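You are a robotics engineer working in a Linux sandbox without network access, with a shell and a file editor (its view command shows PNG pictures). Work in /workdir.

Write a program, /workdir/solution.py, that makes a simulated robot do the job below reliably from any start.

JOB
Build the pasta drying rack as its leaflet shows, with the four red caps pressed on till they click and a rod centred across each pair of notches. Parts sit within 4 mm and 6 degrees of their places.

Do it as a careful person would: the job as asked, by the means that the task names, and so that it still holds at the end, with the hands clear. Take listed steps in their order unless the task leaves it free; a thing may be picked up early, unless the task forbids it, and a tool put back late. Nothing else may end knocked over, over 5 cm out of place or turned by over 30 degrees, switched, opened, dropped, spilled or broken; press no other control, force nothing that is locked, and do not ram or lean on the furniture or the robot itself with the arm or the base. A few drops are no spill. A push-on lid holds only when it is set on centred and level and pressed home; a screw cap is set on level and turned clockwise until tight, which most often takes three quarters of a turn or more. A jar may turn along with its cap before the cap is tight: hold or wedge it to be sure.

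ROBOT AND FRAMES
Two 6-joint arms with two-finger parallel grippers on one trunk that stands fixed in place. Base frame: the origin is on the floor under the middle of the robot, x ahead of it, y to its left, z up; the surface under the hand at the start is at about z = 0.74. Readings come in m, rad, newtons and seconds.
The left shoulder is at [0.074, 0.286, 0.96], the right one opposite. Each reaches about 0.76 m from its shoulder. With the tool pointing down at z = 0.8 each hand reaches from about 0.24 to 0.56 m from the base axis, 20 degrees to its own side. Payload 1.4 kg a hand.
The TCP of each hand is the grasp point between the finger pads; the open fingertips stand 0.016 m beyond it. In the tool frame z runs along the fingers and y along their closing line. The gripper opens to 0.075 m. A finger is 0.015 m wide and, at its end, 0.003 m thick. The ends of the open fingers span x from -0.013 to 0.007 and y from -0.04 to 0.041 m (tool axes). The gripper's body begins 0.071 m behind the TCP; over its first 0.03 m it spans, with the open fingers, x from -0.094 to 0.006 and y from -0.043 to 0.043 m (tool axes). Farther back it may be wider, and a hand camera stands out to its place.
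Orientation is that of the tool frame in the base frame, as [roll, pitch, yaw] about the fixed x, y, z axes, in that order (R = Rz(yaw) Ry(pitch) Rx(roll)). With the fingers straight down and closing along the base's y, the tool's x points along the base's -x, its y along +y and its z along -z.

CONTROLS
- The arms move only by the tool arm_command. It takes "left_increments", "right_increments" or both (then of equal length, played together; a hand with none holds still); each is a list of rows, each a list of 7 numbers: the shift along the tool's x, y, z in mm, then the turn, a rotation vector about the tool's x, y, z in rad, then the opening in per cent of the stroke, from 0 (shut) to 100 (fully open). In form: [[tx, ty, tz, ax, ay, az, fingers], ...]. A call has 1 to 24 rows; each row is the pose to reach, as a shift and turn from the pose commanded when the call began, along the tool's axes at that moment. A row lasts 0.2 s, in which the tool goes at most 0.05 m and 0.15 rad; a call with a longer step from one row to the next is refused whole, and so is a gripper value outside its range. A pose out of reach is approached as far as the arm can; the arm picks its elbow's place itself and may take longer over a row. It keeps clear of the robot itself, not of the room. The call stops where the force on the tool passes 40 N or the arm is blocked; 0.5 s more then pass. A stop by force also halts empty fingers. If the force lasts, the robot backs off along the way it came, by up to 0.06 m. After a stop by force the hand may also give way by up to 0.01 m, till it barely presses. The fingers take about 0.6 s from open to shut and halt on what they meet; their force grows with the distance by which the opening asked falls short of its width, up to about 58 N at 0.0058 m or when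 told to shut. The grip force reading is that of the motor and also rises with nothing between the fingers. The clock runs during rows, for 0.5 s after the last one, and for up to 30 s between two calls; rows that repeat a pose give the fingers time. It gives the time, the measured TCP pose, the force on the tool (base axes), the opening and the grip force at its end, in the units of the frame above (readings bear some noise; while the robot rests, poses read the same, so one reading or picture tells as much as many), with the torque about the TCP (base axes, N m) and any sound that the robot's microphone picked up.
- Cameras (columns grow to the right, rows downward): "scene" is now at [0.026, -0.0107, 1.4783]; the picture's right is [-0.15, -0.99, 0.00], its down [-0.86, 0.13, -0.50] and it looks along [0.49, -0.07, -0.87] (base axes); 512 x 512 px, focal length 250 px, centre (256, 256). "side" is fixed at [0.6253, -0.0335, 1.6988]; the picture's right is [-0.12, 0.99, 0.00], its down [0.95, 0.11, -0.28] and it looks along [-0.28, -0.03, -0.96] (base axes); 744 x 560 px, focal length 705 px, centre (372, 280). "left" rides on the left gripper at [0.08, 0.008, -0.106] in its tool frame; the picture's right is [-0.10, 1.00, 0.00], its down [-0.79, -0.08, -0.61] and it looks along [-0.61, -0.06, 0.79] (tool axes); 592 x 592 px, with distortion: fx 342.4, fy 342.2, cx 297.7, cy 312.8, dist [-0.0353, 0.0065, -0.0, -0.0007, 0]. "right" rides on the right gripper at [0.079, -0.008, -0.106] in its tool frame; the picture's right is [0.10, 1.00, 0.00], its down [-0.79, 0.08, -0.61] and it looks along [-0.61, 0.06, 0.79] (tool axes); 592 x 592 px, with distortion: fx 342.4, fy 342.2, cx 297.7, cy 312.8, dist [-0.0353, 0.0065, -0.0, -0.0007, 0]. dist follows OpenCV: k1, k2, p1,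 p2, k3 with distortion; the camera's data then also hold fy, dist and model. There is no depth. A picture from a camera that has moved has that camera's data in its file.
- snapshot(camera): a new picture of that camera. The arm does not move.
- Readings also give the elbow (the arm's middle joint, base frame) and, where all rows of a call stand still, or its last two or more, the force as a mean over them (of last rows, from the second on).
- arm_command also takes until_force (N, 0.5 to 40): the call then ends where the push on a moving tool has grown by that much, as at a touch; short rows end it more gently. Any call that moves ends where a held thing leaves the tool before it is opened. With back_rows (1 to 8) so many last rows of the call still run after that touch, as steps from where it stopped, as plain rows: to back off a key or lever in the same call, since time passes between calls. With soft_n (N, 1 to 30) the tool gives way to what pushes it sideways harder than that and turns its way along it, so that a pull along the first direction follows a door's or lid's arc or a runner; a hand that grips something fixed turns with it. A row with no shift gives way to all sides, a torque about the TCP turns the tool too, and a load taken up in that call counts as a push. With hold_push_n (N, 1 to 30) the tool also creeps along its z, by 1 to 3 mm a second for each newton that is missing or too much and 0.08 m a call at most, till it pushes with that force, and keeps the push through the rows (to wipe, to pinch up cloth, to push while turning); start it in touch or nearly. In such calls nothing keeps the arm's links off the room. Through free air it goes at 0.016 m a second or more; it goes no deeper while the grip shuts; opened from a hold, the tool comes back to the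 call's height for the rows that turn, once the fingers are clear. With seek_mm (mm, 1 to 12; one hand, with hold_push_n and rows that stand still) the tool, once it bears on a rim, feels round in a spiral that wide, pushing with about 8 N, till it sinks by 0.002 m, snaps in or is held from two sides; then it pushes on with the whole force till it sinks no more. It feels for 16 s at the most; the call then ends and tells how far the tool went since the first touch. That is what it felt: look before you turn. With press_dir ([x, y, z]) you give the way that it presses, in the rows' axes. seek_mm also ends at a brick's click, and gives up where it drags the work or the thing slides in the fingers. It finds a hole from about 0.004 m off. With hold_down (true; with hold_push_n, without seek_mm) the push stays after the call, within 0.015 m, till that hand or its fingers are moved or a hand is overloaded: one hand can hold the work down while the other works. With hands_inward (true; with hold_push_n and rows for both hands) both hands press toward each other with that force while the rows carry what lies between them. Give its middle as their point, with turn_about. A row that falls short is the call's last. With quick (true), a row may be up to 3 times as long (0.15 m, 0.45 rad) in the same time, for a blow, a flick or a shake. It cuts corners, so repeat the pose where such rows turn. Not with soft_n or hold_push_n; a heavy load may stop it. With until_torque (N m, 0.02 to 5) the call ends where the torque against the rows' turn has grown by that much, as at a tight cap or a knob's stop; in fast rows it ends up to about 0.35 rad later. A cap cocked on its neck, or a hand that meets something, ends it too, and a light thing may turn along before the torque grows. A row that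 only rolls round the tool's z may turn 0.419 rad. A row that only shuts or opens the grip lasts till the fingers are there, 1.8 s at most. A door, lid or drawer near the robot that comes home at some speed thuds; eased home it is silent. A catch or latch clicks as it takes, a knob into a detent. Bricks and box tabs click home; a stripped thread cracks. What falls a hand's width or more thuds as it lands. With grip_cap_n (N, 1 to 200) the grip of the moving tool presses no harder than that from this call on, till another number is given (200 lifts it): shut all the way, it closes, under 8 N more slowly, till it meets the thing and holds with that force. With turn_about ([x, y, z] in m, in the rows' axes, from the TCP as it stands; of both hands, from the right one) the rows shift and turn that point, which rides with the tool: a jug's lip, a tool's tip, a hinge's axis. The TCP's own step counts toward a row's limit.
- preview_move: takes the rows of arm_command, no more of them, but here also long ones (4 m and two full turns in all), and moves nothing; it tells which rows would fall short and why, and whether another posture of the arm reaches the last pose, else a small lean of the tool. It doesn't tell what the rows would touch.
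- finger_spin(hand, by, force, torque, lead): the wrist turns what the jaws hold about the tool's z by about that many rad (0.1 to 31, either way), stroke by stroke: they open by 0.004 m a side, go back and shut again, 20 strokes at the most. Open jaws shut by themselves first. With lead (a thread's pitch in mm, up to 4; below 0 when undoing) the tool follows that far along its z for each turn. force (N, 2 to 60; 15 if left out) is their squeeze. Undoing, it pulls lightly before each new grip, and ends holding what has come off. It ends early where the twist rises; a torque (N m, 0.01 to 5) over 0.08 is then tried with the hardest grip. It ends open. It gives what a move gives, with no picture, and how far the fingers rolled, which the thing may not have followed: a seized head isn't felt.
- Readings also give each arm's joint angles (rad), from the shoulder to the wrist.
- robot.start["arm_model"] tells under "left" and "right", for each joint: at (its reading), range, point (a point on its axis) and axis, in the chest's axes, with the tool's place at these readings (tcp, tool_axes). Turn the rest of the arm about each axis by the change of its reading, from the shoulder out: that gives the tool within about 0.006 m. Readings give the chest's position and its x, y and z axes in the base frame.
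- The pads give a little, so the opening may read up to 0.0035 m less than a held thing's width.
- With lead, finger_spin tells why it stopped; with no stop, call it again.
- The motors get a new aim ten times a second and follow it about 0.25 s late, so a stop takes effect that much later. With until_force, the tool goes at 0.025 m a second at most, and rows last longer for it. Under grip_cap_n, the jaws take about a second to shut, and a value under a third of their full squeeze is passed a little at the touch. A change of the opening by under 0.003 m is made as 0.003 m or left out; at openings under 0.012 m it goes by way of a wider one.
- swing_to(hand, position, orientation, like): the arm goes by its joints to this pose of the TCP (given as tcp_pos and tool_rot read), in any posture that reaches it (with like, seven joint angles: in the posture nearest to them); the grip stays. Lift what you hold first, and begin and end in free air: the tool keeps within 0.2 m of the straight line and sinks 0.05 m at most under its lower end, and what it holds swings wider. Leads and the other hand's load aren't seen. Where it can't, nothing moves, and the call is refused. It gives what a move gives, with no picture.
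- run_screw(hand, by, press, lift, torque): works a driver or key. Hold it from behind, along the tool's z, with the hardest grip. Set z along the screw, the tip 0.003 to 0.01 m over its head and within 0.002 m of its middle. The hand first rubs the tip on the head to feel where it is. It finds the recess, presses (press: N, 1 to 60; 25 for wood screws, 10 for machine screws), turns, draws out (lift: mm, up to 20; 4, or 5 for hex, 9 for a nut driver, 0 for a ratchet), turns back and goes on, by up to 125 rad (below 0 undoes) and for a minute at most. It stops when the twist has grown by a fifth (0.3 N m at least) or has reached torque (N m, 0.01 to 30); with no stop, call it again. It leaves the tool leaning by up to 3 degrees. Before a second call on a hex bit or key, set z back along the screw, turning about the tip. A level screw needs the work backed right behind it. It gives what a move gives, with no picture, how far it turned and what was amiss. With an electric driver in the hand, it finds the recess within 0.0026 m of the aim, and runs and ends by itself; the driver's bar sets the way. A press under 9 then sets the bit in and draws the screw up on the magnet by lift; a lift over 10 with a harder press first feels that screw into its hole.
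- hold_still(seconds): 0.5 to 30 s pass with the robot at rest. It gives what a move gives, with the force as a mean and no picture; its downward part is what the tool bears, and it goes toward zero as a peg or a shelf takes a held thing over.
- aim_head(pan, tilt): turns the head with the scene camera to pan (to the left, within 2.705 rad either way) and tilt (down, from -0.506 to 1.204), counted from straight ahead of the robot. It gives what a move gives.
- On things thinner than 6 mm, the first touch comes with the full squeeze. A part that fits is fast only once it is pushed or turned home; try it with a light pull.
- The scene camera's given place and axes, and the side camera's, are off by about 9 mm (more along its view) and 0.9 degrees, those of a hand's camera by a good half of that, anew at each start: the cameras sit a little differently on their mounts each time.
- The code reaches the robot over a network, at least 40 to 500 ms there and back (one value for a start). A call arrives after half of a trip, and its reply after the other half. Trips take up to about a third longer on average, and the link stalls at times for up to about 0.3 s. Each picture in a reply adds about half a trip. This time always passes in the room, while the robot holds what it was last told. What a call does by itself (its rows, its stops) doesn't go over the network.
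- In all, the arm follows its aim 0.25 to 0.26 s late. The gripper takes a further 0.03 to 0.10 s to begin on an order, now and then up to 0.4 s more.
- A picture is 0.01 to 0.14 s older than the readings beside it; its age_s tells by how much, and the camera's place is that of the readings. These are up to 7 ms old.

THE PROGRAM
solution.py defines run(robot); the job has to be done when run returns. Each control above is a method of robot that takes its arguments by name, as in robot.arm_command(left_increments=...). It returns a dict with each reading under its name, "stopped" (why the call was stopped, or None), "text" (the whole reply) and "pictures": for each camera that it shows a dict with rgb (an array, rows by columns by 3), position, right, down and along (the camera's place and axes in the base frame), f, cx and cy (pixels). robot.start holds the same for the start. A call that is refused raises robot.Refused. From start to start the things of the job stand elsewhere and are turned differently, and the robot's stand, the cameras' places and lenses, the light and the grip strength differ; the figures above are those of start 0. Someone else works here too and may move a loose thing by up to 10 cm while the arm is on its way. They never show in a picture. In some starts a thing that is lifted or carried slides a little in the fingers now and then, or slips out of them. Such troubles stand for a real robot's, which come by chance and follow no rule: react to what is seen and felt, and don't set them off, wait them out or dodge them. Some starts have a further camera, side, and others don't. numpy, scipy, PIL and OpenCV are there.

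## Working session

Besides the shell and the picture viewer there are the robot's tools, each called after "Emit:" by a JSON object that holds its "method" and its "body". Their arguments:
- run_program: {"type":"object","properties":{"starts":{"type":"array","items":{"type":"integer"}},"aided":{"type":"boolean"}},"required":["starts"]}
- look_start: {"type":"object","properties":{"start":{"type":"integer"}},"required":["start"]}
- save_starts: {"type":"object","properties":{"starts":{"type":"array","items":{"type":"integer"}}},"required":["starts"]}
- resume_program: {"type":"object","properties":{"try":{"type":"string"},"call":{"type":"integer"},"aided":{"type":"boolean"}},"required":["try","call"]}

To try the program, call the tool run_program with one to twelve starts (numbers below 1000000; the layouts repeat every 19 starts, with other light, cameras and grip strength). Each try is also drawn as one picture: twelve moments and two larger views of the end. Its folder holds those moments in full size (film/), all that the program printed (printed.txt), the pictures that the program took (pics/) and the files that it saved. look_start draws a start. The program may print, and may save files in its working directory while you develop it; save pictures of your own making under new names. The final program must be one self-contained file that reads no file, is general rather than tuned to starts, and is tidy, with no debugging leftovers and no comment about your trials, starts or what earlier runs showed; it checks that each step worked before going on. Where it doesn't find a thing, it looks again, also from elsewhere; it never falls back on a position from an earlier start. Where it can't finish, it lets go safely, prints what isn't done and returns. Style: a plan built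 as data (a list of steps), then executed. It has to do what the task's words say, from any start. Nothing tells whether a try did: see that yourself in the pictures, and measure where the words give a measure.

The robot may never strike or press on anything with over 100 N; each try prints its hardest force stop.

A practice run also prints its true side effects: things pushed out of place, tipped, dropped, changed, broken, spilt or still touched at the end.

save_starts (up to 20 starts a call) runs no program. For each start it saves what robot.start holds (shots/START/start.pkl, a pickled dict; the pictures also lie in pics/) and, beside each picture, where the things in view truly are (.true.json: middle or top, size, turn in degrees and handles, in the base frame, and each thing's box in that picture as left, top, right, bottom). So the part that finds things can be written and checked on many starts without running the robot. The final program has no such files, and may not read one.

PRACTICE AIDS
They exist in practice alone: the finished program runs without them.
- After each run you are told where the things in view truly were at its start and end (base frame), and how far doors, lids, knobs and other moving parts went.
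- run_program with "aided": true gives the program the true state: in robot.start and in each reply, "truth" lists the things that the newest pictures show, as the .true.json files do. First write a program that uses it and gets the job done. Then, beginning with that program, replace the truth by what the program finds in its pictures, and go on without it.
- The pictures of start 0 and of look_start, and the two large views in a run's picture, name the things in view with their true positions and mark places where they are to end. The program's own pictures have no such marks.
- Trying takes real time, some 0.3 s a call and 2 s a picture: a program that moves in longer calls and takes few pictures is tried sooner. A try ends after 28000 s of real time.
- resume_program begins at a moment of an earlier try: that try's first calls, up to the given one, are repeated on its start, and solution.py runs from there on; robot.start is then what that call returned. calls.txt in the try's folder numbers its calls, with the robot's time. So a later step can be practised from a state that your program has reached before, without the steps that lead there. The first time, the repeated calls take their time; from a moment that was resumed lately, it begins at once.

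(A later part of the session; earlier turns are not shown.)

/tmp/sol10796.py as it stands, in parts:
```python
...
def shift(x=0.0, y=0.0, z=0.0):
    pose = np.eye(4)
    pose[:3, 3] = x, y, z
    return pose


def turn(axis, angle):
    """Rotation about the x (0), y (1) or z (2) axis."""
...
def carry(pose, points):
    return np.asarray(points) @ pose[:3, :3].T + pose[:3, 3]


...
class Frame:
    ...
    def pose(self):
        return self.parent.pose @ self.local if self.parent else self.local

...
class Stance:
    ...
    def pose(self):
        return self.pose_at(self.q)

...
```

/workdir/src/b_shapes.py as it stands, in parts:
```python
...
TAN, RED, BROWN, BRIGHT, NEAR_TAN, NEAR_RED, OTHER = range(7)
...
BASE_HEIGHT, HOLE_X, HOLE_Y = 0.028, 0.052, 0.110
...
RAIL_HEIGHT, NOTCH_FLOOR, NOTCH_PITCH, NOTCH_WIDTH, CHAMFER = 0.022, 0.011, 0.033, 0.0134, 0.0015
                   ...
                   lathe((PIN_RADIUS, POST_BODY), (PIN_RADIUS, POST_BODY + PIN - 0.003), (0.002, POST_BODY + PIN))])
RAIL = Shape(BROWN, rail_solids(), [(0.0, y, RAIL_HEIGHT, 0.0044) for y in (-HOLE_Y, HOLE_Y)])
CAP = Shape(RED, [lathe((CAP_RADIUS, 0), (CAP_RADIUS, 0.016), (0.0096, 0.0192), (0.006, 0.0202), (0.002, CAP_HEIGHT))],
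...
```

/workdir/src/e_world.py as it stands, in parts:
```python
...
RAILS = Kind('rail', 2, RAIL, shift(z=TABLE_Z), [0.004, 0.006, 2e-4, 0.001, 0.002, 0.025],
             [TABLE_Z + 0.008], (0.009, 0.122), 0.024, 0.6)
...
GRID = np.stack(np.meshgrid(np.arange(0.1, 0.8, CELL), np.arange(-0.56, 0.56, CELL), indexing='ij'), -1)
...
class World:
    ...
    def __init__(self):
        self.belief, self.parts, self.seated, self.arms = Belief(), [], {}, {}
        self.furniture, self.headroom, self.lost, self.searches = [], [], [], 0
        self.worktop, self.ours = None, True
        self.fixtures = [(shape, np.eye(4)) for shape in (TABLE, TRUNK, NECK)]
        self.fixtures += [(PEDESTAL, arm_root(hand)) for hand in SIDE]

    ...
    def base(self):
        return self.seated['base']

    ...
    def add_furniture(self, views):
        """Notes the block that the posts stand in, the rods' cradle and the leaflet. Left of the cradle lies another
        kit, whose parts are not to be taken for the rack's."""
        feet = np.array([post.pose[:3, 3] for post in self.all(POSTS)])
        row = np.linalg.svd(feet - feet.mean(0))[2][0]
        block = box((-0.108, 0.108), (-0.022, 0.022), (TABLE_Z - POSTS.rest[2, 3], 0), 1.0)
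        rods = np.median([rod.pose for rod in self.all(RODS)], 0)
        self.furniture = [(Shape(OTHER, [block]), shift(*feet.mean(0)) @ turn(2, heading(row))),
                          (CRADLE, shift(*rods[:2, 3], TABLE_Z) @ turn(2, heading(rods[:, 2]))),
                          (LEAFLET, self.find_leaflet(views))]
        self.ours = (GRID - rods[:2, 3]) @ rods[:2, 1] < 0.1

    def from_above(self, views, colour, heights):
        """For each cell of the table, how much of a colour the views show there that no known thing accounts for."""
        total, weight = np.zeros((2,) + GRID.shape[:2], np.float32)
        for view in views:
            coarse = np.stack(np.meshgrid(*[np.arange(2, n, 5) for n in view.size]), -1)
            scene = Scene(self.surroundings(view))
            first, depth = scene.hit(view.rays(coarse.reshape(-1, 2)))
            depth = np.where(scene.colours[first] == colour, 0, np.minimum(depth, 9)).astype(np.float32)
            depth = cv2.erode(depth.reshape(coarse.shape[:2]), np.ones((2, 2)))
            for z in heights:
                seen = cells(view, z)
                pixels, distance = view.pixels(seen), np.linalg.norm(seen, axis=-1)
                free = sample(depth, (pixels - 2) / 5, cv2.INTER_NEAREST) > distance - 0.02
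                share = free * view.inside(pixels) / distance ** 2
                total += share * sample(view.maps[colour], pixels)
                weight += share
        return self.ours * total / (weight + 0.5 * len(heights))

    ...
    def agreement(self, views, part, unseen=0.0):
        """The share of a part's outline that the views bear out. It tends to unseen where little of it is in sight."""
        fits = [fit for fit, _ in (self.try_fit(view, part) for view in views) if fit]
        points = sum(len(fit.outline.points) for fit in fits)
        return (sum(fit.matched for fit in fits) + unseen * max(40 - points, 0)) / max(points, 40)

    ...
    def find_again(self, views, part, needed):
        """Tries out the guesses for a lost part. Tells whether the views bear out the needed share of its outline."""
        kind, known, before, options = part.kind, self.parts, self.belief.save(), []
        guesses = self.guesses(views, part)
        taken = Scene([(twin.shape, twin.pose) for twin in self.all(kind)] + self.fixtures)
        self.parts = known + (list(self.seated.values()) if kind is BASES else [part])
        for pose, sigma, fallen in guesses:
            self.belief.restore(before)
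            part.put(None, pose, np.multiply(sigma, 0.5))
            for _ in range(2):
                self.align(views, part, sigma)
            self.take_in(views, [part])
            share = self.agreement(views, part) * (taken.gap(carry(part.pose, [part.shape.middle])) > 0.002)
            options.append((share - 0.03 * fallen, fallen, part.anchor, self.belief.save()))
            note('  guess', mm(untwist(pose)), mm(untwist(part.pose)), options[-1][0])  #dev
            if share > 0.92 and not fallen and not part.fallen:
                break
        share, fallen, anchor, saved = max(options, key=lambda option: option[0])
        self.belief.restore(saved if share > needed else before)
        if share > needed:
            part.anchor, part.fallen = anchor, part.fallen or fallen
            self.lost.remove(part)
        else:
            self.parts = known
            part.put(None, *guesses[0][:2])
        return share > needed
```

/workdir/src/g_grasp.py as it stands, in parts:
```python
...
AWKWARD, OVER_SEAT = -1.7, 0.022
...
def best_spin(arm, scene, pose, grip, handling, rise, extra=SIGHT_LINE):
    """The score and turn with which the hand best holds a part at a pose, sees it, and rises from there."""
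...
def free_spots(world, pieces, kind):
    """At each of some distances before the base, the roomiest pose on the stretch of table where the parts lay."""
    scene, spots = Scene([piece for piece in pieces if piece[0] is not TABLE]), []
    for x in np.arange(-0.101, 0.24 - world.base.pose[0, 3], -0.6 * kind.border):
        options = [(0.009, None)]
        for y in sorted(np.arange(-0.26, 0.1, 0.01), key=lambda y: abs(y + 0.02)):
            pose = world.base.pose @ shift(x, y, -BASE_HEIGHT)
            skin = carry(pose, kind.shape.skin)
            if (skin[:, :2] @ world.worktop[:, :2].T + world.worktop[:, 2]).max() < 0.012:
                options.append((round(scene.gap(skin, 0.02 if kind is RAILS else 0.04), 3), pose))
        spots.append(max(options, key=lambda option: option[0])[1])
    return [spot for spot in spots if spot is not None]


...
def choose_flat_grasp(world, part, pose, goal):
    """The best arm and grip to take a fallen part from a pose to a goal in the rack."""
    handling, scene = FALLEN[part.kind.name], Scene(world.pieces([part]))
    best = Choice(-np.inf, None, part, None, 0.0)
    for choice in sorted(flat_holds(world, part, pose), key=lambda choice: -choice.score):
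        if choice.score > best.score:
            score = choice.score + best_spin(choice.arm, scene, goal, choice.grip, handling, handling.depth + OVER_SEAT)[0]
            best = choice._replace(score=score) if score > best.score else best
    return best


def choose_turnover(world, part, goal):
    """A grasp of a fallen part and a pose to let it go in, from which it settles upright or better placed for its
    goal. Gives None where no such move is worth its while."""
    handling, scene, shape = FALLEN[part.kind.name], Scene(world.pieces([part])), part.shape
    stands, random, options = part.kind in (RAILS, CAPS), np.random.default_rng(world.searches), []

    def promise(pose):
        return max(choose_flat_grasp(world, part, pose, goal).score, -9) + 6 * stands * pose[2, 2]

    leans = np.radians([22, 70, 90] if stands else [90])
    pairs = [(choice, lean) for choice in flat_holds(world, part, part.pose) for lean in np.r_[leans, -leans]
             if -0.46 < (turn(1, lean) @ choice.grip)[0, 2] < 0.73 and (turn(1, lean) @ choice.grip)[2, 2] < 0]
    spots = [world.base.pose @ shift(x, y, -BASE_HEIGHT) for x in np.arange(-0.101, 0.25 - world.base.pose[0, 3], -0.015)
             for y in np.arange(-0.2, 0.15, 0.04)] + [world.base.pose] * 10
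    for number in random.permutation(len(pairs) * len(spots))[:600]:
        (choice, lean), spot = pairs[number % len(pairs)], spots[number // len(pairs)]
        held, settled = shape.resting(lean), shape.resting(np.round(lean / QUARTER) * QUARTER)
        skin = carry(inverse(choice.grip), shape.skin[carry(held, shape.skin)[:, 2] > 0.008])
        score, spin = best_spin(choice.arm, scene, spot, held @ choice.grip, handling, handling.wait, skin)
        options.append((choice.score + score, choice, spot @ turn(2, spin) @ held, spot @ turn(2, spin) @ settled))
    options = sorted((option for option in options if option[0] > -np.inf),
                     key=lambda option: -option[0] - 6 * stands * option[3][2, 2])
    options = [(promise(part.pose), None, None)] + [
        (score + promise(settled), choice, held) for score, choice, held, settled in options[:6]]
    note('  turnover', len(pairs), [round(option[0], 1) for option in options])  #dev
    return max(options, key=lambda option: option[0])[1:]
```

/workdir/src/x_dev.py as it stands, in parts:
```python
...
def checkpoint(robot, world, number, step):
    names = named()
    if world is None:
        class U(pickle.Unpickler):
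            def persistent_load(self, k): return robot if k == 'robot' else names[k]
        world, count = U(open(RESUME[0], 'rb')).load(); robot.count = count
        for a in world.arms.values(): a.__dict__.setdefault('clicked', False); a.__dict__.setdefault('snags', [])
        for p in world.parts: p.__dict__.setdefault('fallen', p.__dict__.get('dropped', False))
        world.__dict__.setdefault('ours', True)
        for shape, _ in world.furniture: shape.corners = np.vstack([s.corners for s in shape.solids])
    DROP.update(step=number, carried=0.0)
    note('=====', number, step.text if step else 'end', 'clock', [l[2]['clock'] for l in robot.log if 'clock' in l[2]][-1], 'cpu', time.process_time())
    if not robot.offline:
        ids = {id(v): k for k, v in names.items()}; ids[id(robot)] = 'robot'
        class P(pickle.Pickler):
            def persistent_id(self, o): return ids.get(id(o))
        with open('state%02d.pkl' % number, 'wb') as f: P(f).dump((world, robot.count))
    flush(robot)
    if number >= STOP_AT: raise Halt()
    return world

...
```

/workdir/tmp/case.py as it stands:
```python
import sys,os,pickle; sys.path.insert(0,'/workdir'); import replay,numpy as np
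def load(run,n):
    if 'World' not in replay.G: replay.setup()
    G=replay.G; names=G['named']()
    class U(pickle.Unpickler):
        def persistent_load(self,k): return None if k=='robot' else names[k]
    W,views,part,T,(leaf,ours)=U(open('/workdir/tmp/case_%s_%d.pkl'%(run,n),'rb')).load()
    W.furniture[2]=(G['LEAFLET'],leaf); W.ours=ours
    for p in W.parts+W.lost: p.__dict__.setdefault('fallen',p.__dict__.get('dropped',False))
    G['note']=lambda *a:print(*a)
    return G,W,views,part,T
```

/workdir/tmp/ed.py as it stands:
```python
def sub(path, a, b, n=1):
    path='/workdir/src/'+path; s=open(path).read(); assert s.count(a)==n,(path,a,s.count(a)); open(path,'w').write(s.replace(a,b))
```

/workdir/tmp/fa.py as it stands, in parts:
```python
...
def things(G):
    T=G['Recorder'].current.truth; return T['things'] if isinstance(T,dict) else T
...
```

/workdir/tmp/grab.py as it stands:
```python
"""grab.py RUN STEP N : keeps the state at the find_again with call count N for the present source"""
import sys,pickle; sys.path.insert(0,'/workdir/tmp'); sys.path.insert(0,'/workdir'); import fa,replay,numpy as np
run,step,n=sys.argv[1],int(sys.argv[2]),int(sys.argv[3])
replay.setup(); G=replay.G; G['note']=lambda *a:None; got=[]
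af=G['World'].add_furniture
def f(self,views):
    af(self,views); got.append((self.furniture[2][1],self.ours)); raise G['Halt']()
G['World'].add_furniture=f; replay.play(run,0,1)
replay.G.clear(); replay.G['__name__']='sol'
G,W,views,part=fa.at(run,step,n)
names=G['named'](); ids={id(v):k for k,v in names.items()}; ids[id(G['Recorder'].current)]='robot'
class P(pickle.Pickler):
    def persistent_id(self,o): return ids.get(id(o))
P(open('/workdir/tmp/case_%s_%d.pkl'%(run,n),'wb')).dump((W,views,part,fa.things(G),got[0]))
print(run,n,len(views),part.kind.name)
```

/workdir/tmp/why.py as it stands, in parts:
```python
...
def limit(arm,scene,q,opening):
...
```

View /workdir/tmp/m.png

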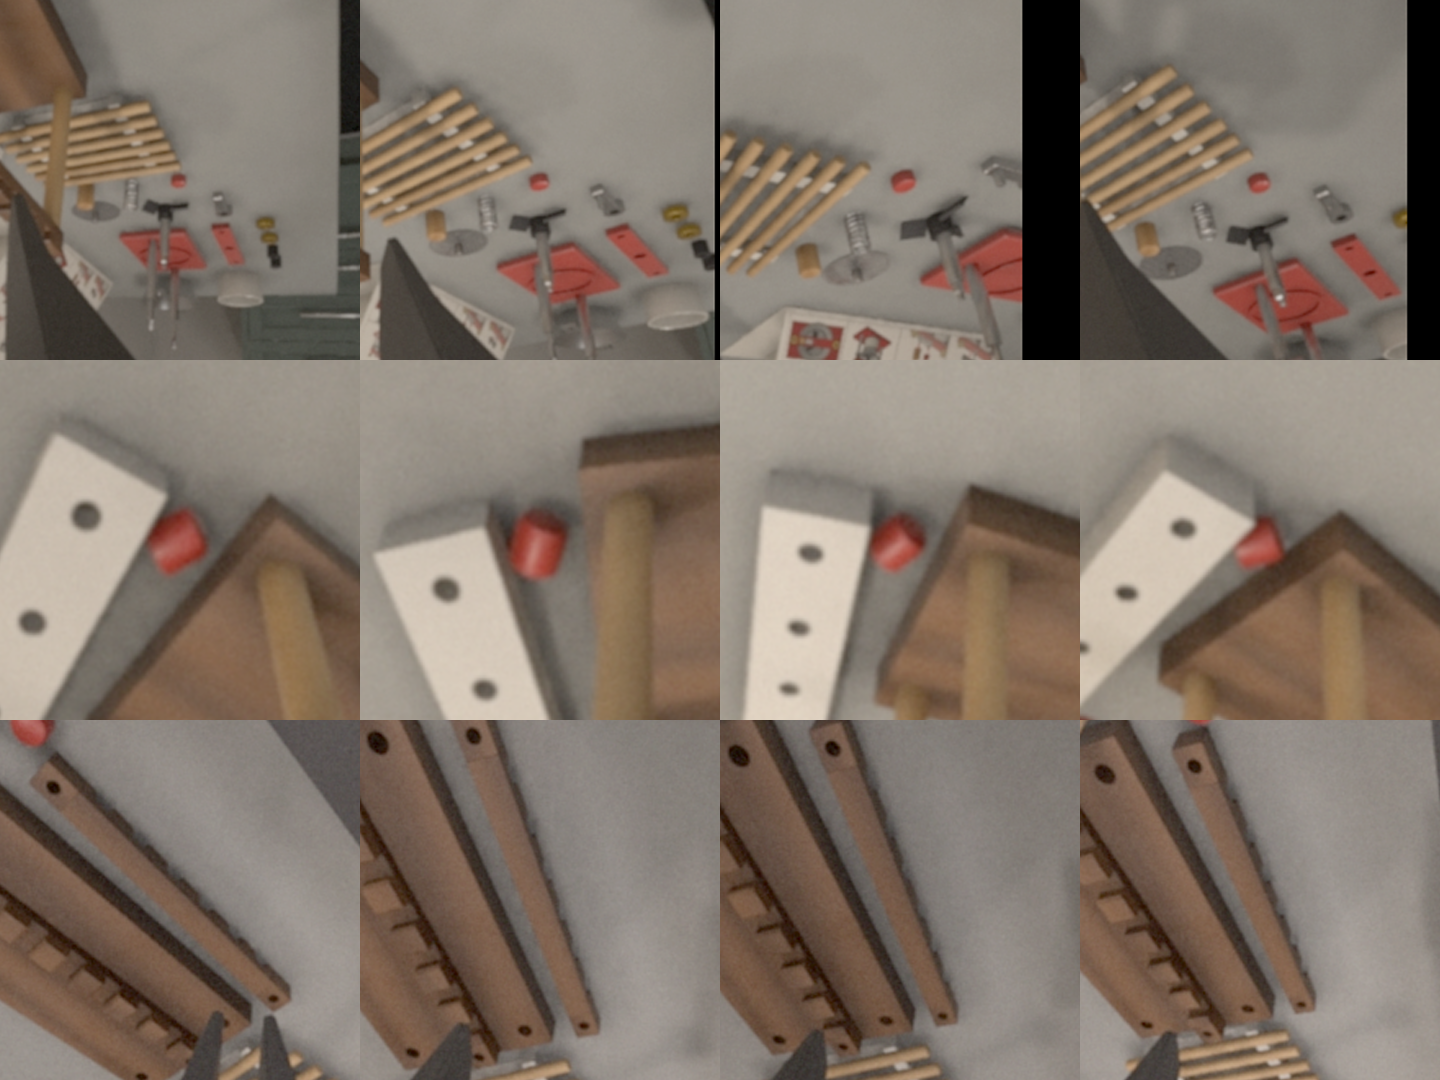

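```bash
cd /workdir/tmp; cat ed.py; cat > e1.py <<'E'
from ed import sub
sub('e_world.py', "        self.worktop, self.ours = None, True\n", "        self.worktop, self.limit = None, np.array([0.0, 0.0, -1.0])\n")
sub('e_world.py', """        self.ours = (GRID - rods[:2, 3]) @ rods[:2, 1] < 0.1
""", """        self.limit = np.r_[rods[:2, 1], -rods[:2, 3] @ rods[:2, 1] - 0.095]

    def may_lie(self, spots, colour):
        \"\"\"Whether what shows a colour at some spots of the table can be a part of the rack.\"\"\"
        return (spots @ self.limit[:2] + self.limit[2] < 0) | (colour != RED)

    def has_room(self, shape, pose):
        \"\"\"Whether a shape is within the stretch of table where the parts lay, which is free of other things.\"\"\"
        return (carry(pose, shape.skin)[:, :2] @ self.worktop[:, :2].T + self.worktop[:, 2]).max() < 0.012
""")
sub('e_world.py', "kit, whose parts are not to be taken for the rack's.", "kit, whose red parts are not to be taken for caps.")
sub('e_world.py', "return self.ours * total /", "return self.may_lie(GRID, colour) * total /")
sub('e_world.py', """            share = self.agreement(views, part) * (taken.gap(carry(part.pose, [part.shape.middle])) > 0.002)
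""", """            middle = carry(part.pose, part.shape.middle)
            possible = taken.gap(middle[None]) > 0.002 and self.may_lie(middle[:2], part.shape.colour)
            share = self.agreement(views, part) if possible else 0.0
""")
sub('g_grasp.py', """            skin = carry(pose, kind.shape.skin)
            if (skin[:, :2] @ world.worktop[:, :2].T + world.worktop[:, 2]).max() < 0.012:
                options.append((round(scene.gap(skin, 0.02 if kind is RAILS else 0.04), 3), pose))
""", """            if world.has_room(kind.shape, pose):
                gap = scene.gap(carry(pose, kind.shape.skin), 0.02 if kind is RAILS else 0.04)
                options.append((round(gap, 3), pose))
""")
sub('g_grasp.py', """            score = choice.score + best_spin(choice.arm, scene, goal, choice.grip, handling, handling.depth + OVER_SEAT)[0]
            best = choice._replace(score=score) if score > best.score else best
""", """            there, _ = best_spin(choice.arm, scene, goal, choice.grip, handling, handling.depth + OVER_SEAT)
            best = max(best, choice._replace(score=choice.score + there), key=lambda option: option.score)
""")
sub('g_grasp.py', """    spots = [world.base.pose @ shift(x, y, -BASE_HEIGHT) for x in np.arange(-0.101, 0.25 - world.base.pose[0, 3], -0.015)
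             for y in np.arange(-0.2, 0.15, 0.04)] + [world.base.pose] * 10
""", """    base = world.base.pose
    spots = [base @ shift(x, y, -BASE_HEIGHT) for x in np.arange(-0.101, 0.25 - base[0, 3], -0.015)
             for y in np.arange(-0.2, 0.15, 0.04)] + [base] * 10
""")
sub('g_grasp.py', """        options.append((choice.score + score, choice, spot @ turn(2, spin) @ held, spot @ turn(2, spin) @ settled))
    options = sorted((option for option in options if option[0] > -np.inf),
                     key=lambda option: -option[0] - 6 * stands * option[3][2, 2])
""", """        held, settled = spot @ turn(2, spin) @ held, spot @ turn(2, spin) @ settled
        if score > -np.inf and world.has_room(shape, settled):
            options.append((choice.score + score, choice, held, settled))
    options.sort(key=lambda option: -option[0] - 6 * stands * option[3][2, 2])
""")
sub('b_shapes.py', "[(0.0, y, RAIL_HEIGHT, 0.0044) for y in (-HOLE_Y, HOLE_Y)])", "[(0.0, y, z, 0.0044) for y in (-HOLE_Y, HOLE_Y) for z in (0.0, RAIL_HEIGHT)])")
sub('x_dev.py', "        world.__dict__.setdefault('ours', True)\n", "")
E
python3 e1.py; cd ..; sed -i 's/W.ours=ours/rods=W.furniture[1][1]; W.limit=np.r_[rods[:2,1],-rods[:2,3]@rods[:2,1]-0.095]/' tmp/case.py; sed -i 's/self.ours/None/' tmp/grab.py;  export OMP_NUM_THREADS=1; python3 tmp/tc.py start62 start64 > tmp/a.txt 2>&1 & python3 tmp/tc.py start61 start66 > tmp/b.txt 2>&1; wait; cat tmp/a.txt tmp/b.txt
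```

```text
def sub(path, a, b, n=1):
    path='/workdir/src/'+path; s=open(path).read(); assert s.count(a)==n,(path,a,s.count(a)); open(path,'w').write(s.replace(a,b))
== 031_start62 633 cap False 17.1s 52 guesses; axis [-0.02  0.02  1.  ] mid [470.4, -18.9, 983.7]
     [355.8, 308.0, 778.9, 0.0, 1570.8, 0.0] [357.1, 320.3, 769.1, 283.7, 1572.4, 28.6] 0.44
     [366.0, 308.0, 768.0, 0.0, 0.0, 0.0] [368.8, 314.6, 756.6, -342.9, 57.5, -66.5] 0.39
     [373.2, 315.2, 778.9, 1760.0, 729.0, -1760.0] [370.1, 323.2, 769.5, 799.6, 714.5, -1680.4] 0.37
== 031_start64 138 rail True 19.7s 23 guesses; axis [ 0.04 -0.   -1.  ] mid [309.6, -74.3, 750.5]
     [312.0, -72.0, 762.0, 0.0, 0.4, 0.0] [309.2, -74.3, 761.5, 0.7, 3105.0, -5.3] 0.81
     [314.0, -70.0, 740.0, 0.0, 0.0, 0.0] [309.4, -74.6, 739.9, -0.7, -1.4, 0.3] 0.79
     [323.0, -72.0, 750.0, 0.0, -1570.8, 0.0] [320.5, -74.1, 752.1, -5.7, -1713.6, 3.6] 0.77
   truth notched rail [309.7, -74.2, 750.9] [0.244, 0.02, 0.022] -90.0
   flat -inf 0.0s
      turnover 0 [np.float64(-15.0)]
   turn None False 0.0s
== 031_start61 208 post True 7.1s 3 guesses; axis [ 0.99  0.05 -0.15] mid [649.3, -280.9, 759.1]
     [558.5, -284.8, 763.0, -27.4, 1570.6, 27.4] [568.8, -284.7, 771.4, -84.8, 1719.8, -3.6] 0.77
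     [721.5, -279.2, 763.0, 27.4, -1570.6, 27.4] [720.9, -277.5, 747.1, 34.2, -1406.1, 34.1] 0.63
     [542.9, -285.6, 816.2, -0.0, 6.1, -1.5] [543.5, -288.4, 807.7, 65.7, 55.7, 38.7] 0.15
   truth rack post [651.2, -278.7, 759.3] [0.018, 0.018, 0.205] -89.0
   flat -inf 0.8s
      turnover 24 [np.float64(-9.0), np.float64(-7.1), np.float64(-7.1), np.float64(-7.2), np.float64(-7.2), np.float64(-7.2), np.float64(-4.2)]
   turn right -1.35 [568.8, -284.7, 771.4] tilt 122 spin 0.00 ([289.5, -24.4, 748.7], array([0.51, 0.86, 0.  ])) 28.6s
== 031_start66 491 cap True 21.5s 54 guesses; axis [-0.7   0.18 -0.69] mid [584.4, -152.7, 752.2]
     [593.2, -157.2, 760.3, -2444.9, 1012.7, 1036.0] [591.5, -154.5, 759.3, 2691.4, -902.9, -1207.1] 0.95
     [593.2, -146.8, 760.3, 2444.9, 1012.7, -1036.0] [591.9, -154.5, 759.3, -2406.2, -842.2, 899.9] 0.94
     [595.4, -152.0, 760.3, -0.1, 0.0, 0.1] [591.8, -154.6, 759.2, -2696.0, -126.2, 1101.6] 0.93
   truth post cap [584.7, -152.7, 752.6] [0.022, 0.022, 0.021] 40.0
   flat -inf 1.0s
      turnover 3 [np.float64(-13.2), np.float64(-4.8), np.float64(-4.9), np.float64(-5.2), np.float64(-4.8), np.float64(-5.5), np.float64(-5.0)]
   turn right -1.87 [591.5, -154.5, 759.3] tilt -114 spin 2.44 ([289.4, -136.2, 751.0], array([ 0.32, -0.95, -0.  ])) 18.8s
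```

```bash
cd /workdir; python3 build.py; rm -rf /tmp/src_032; cp -r src /tmp/src_032
```

```text
2313 lines
```

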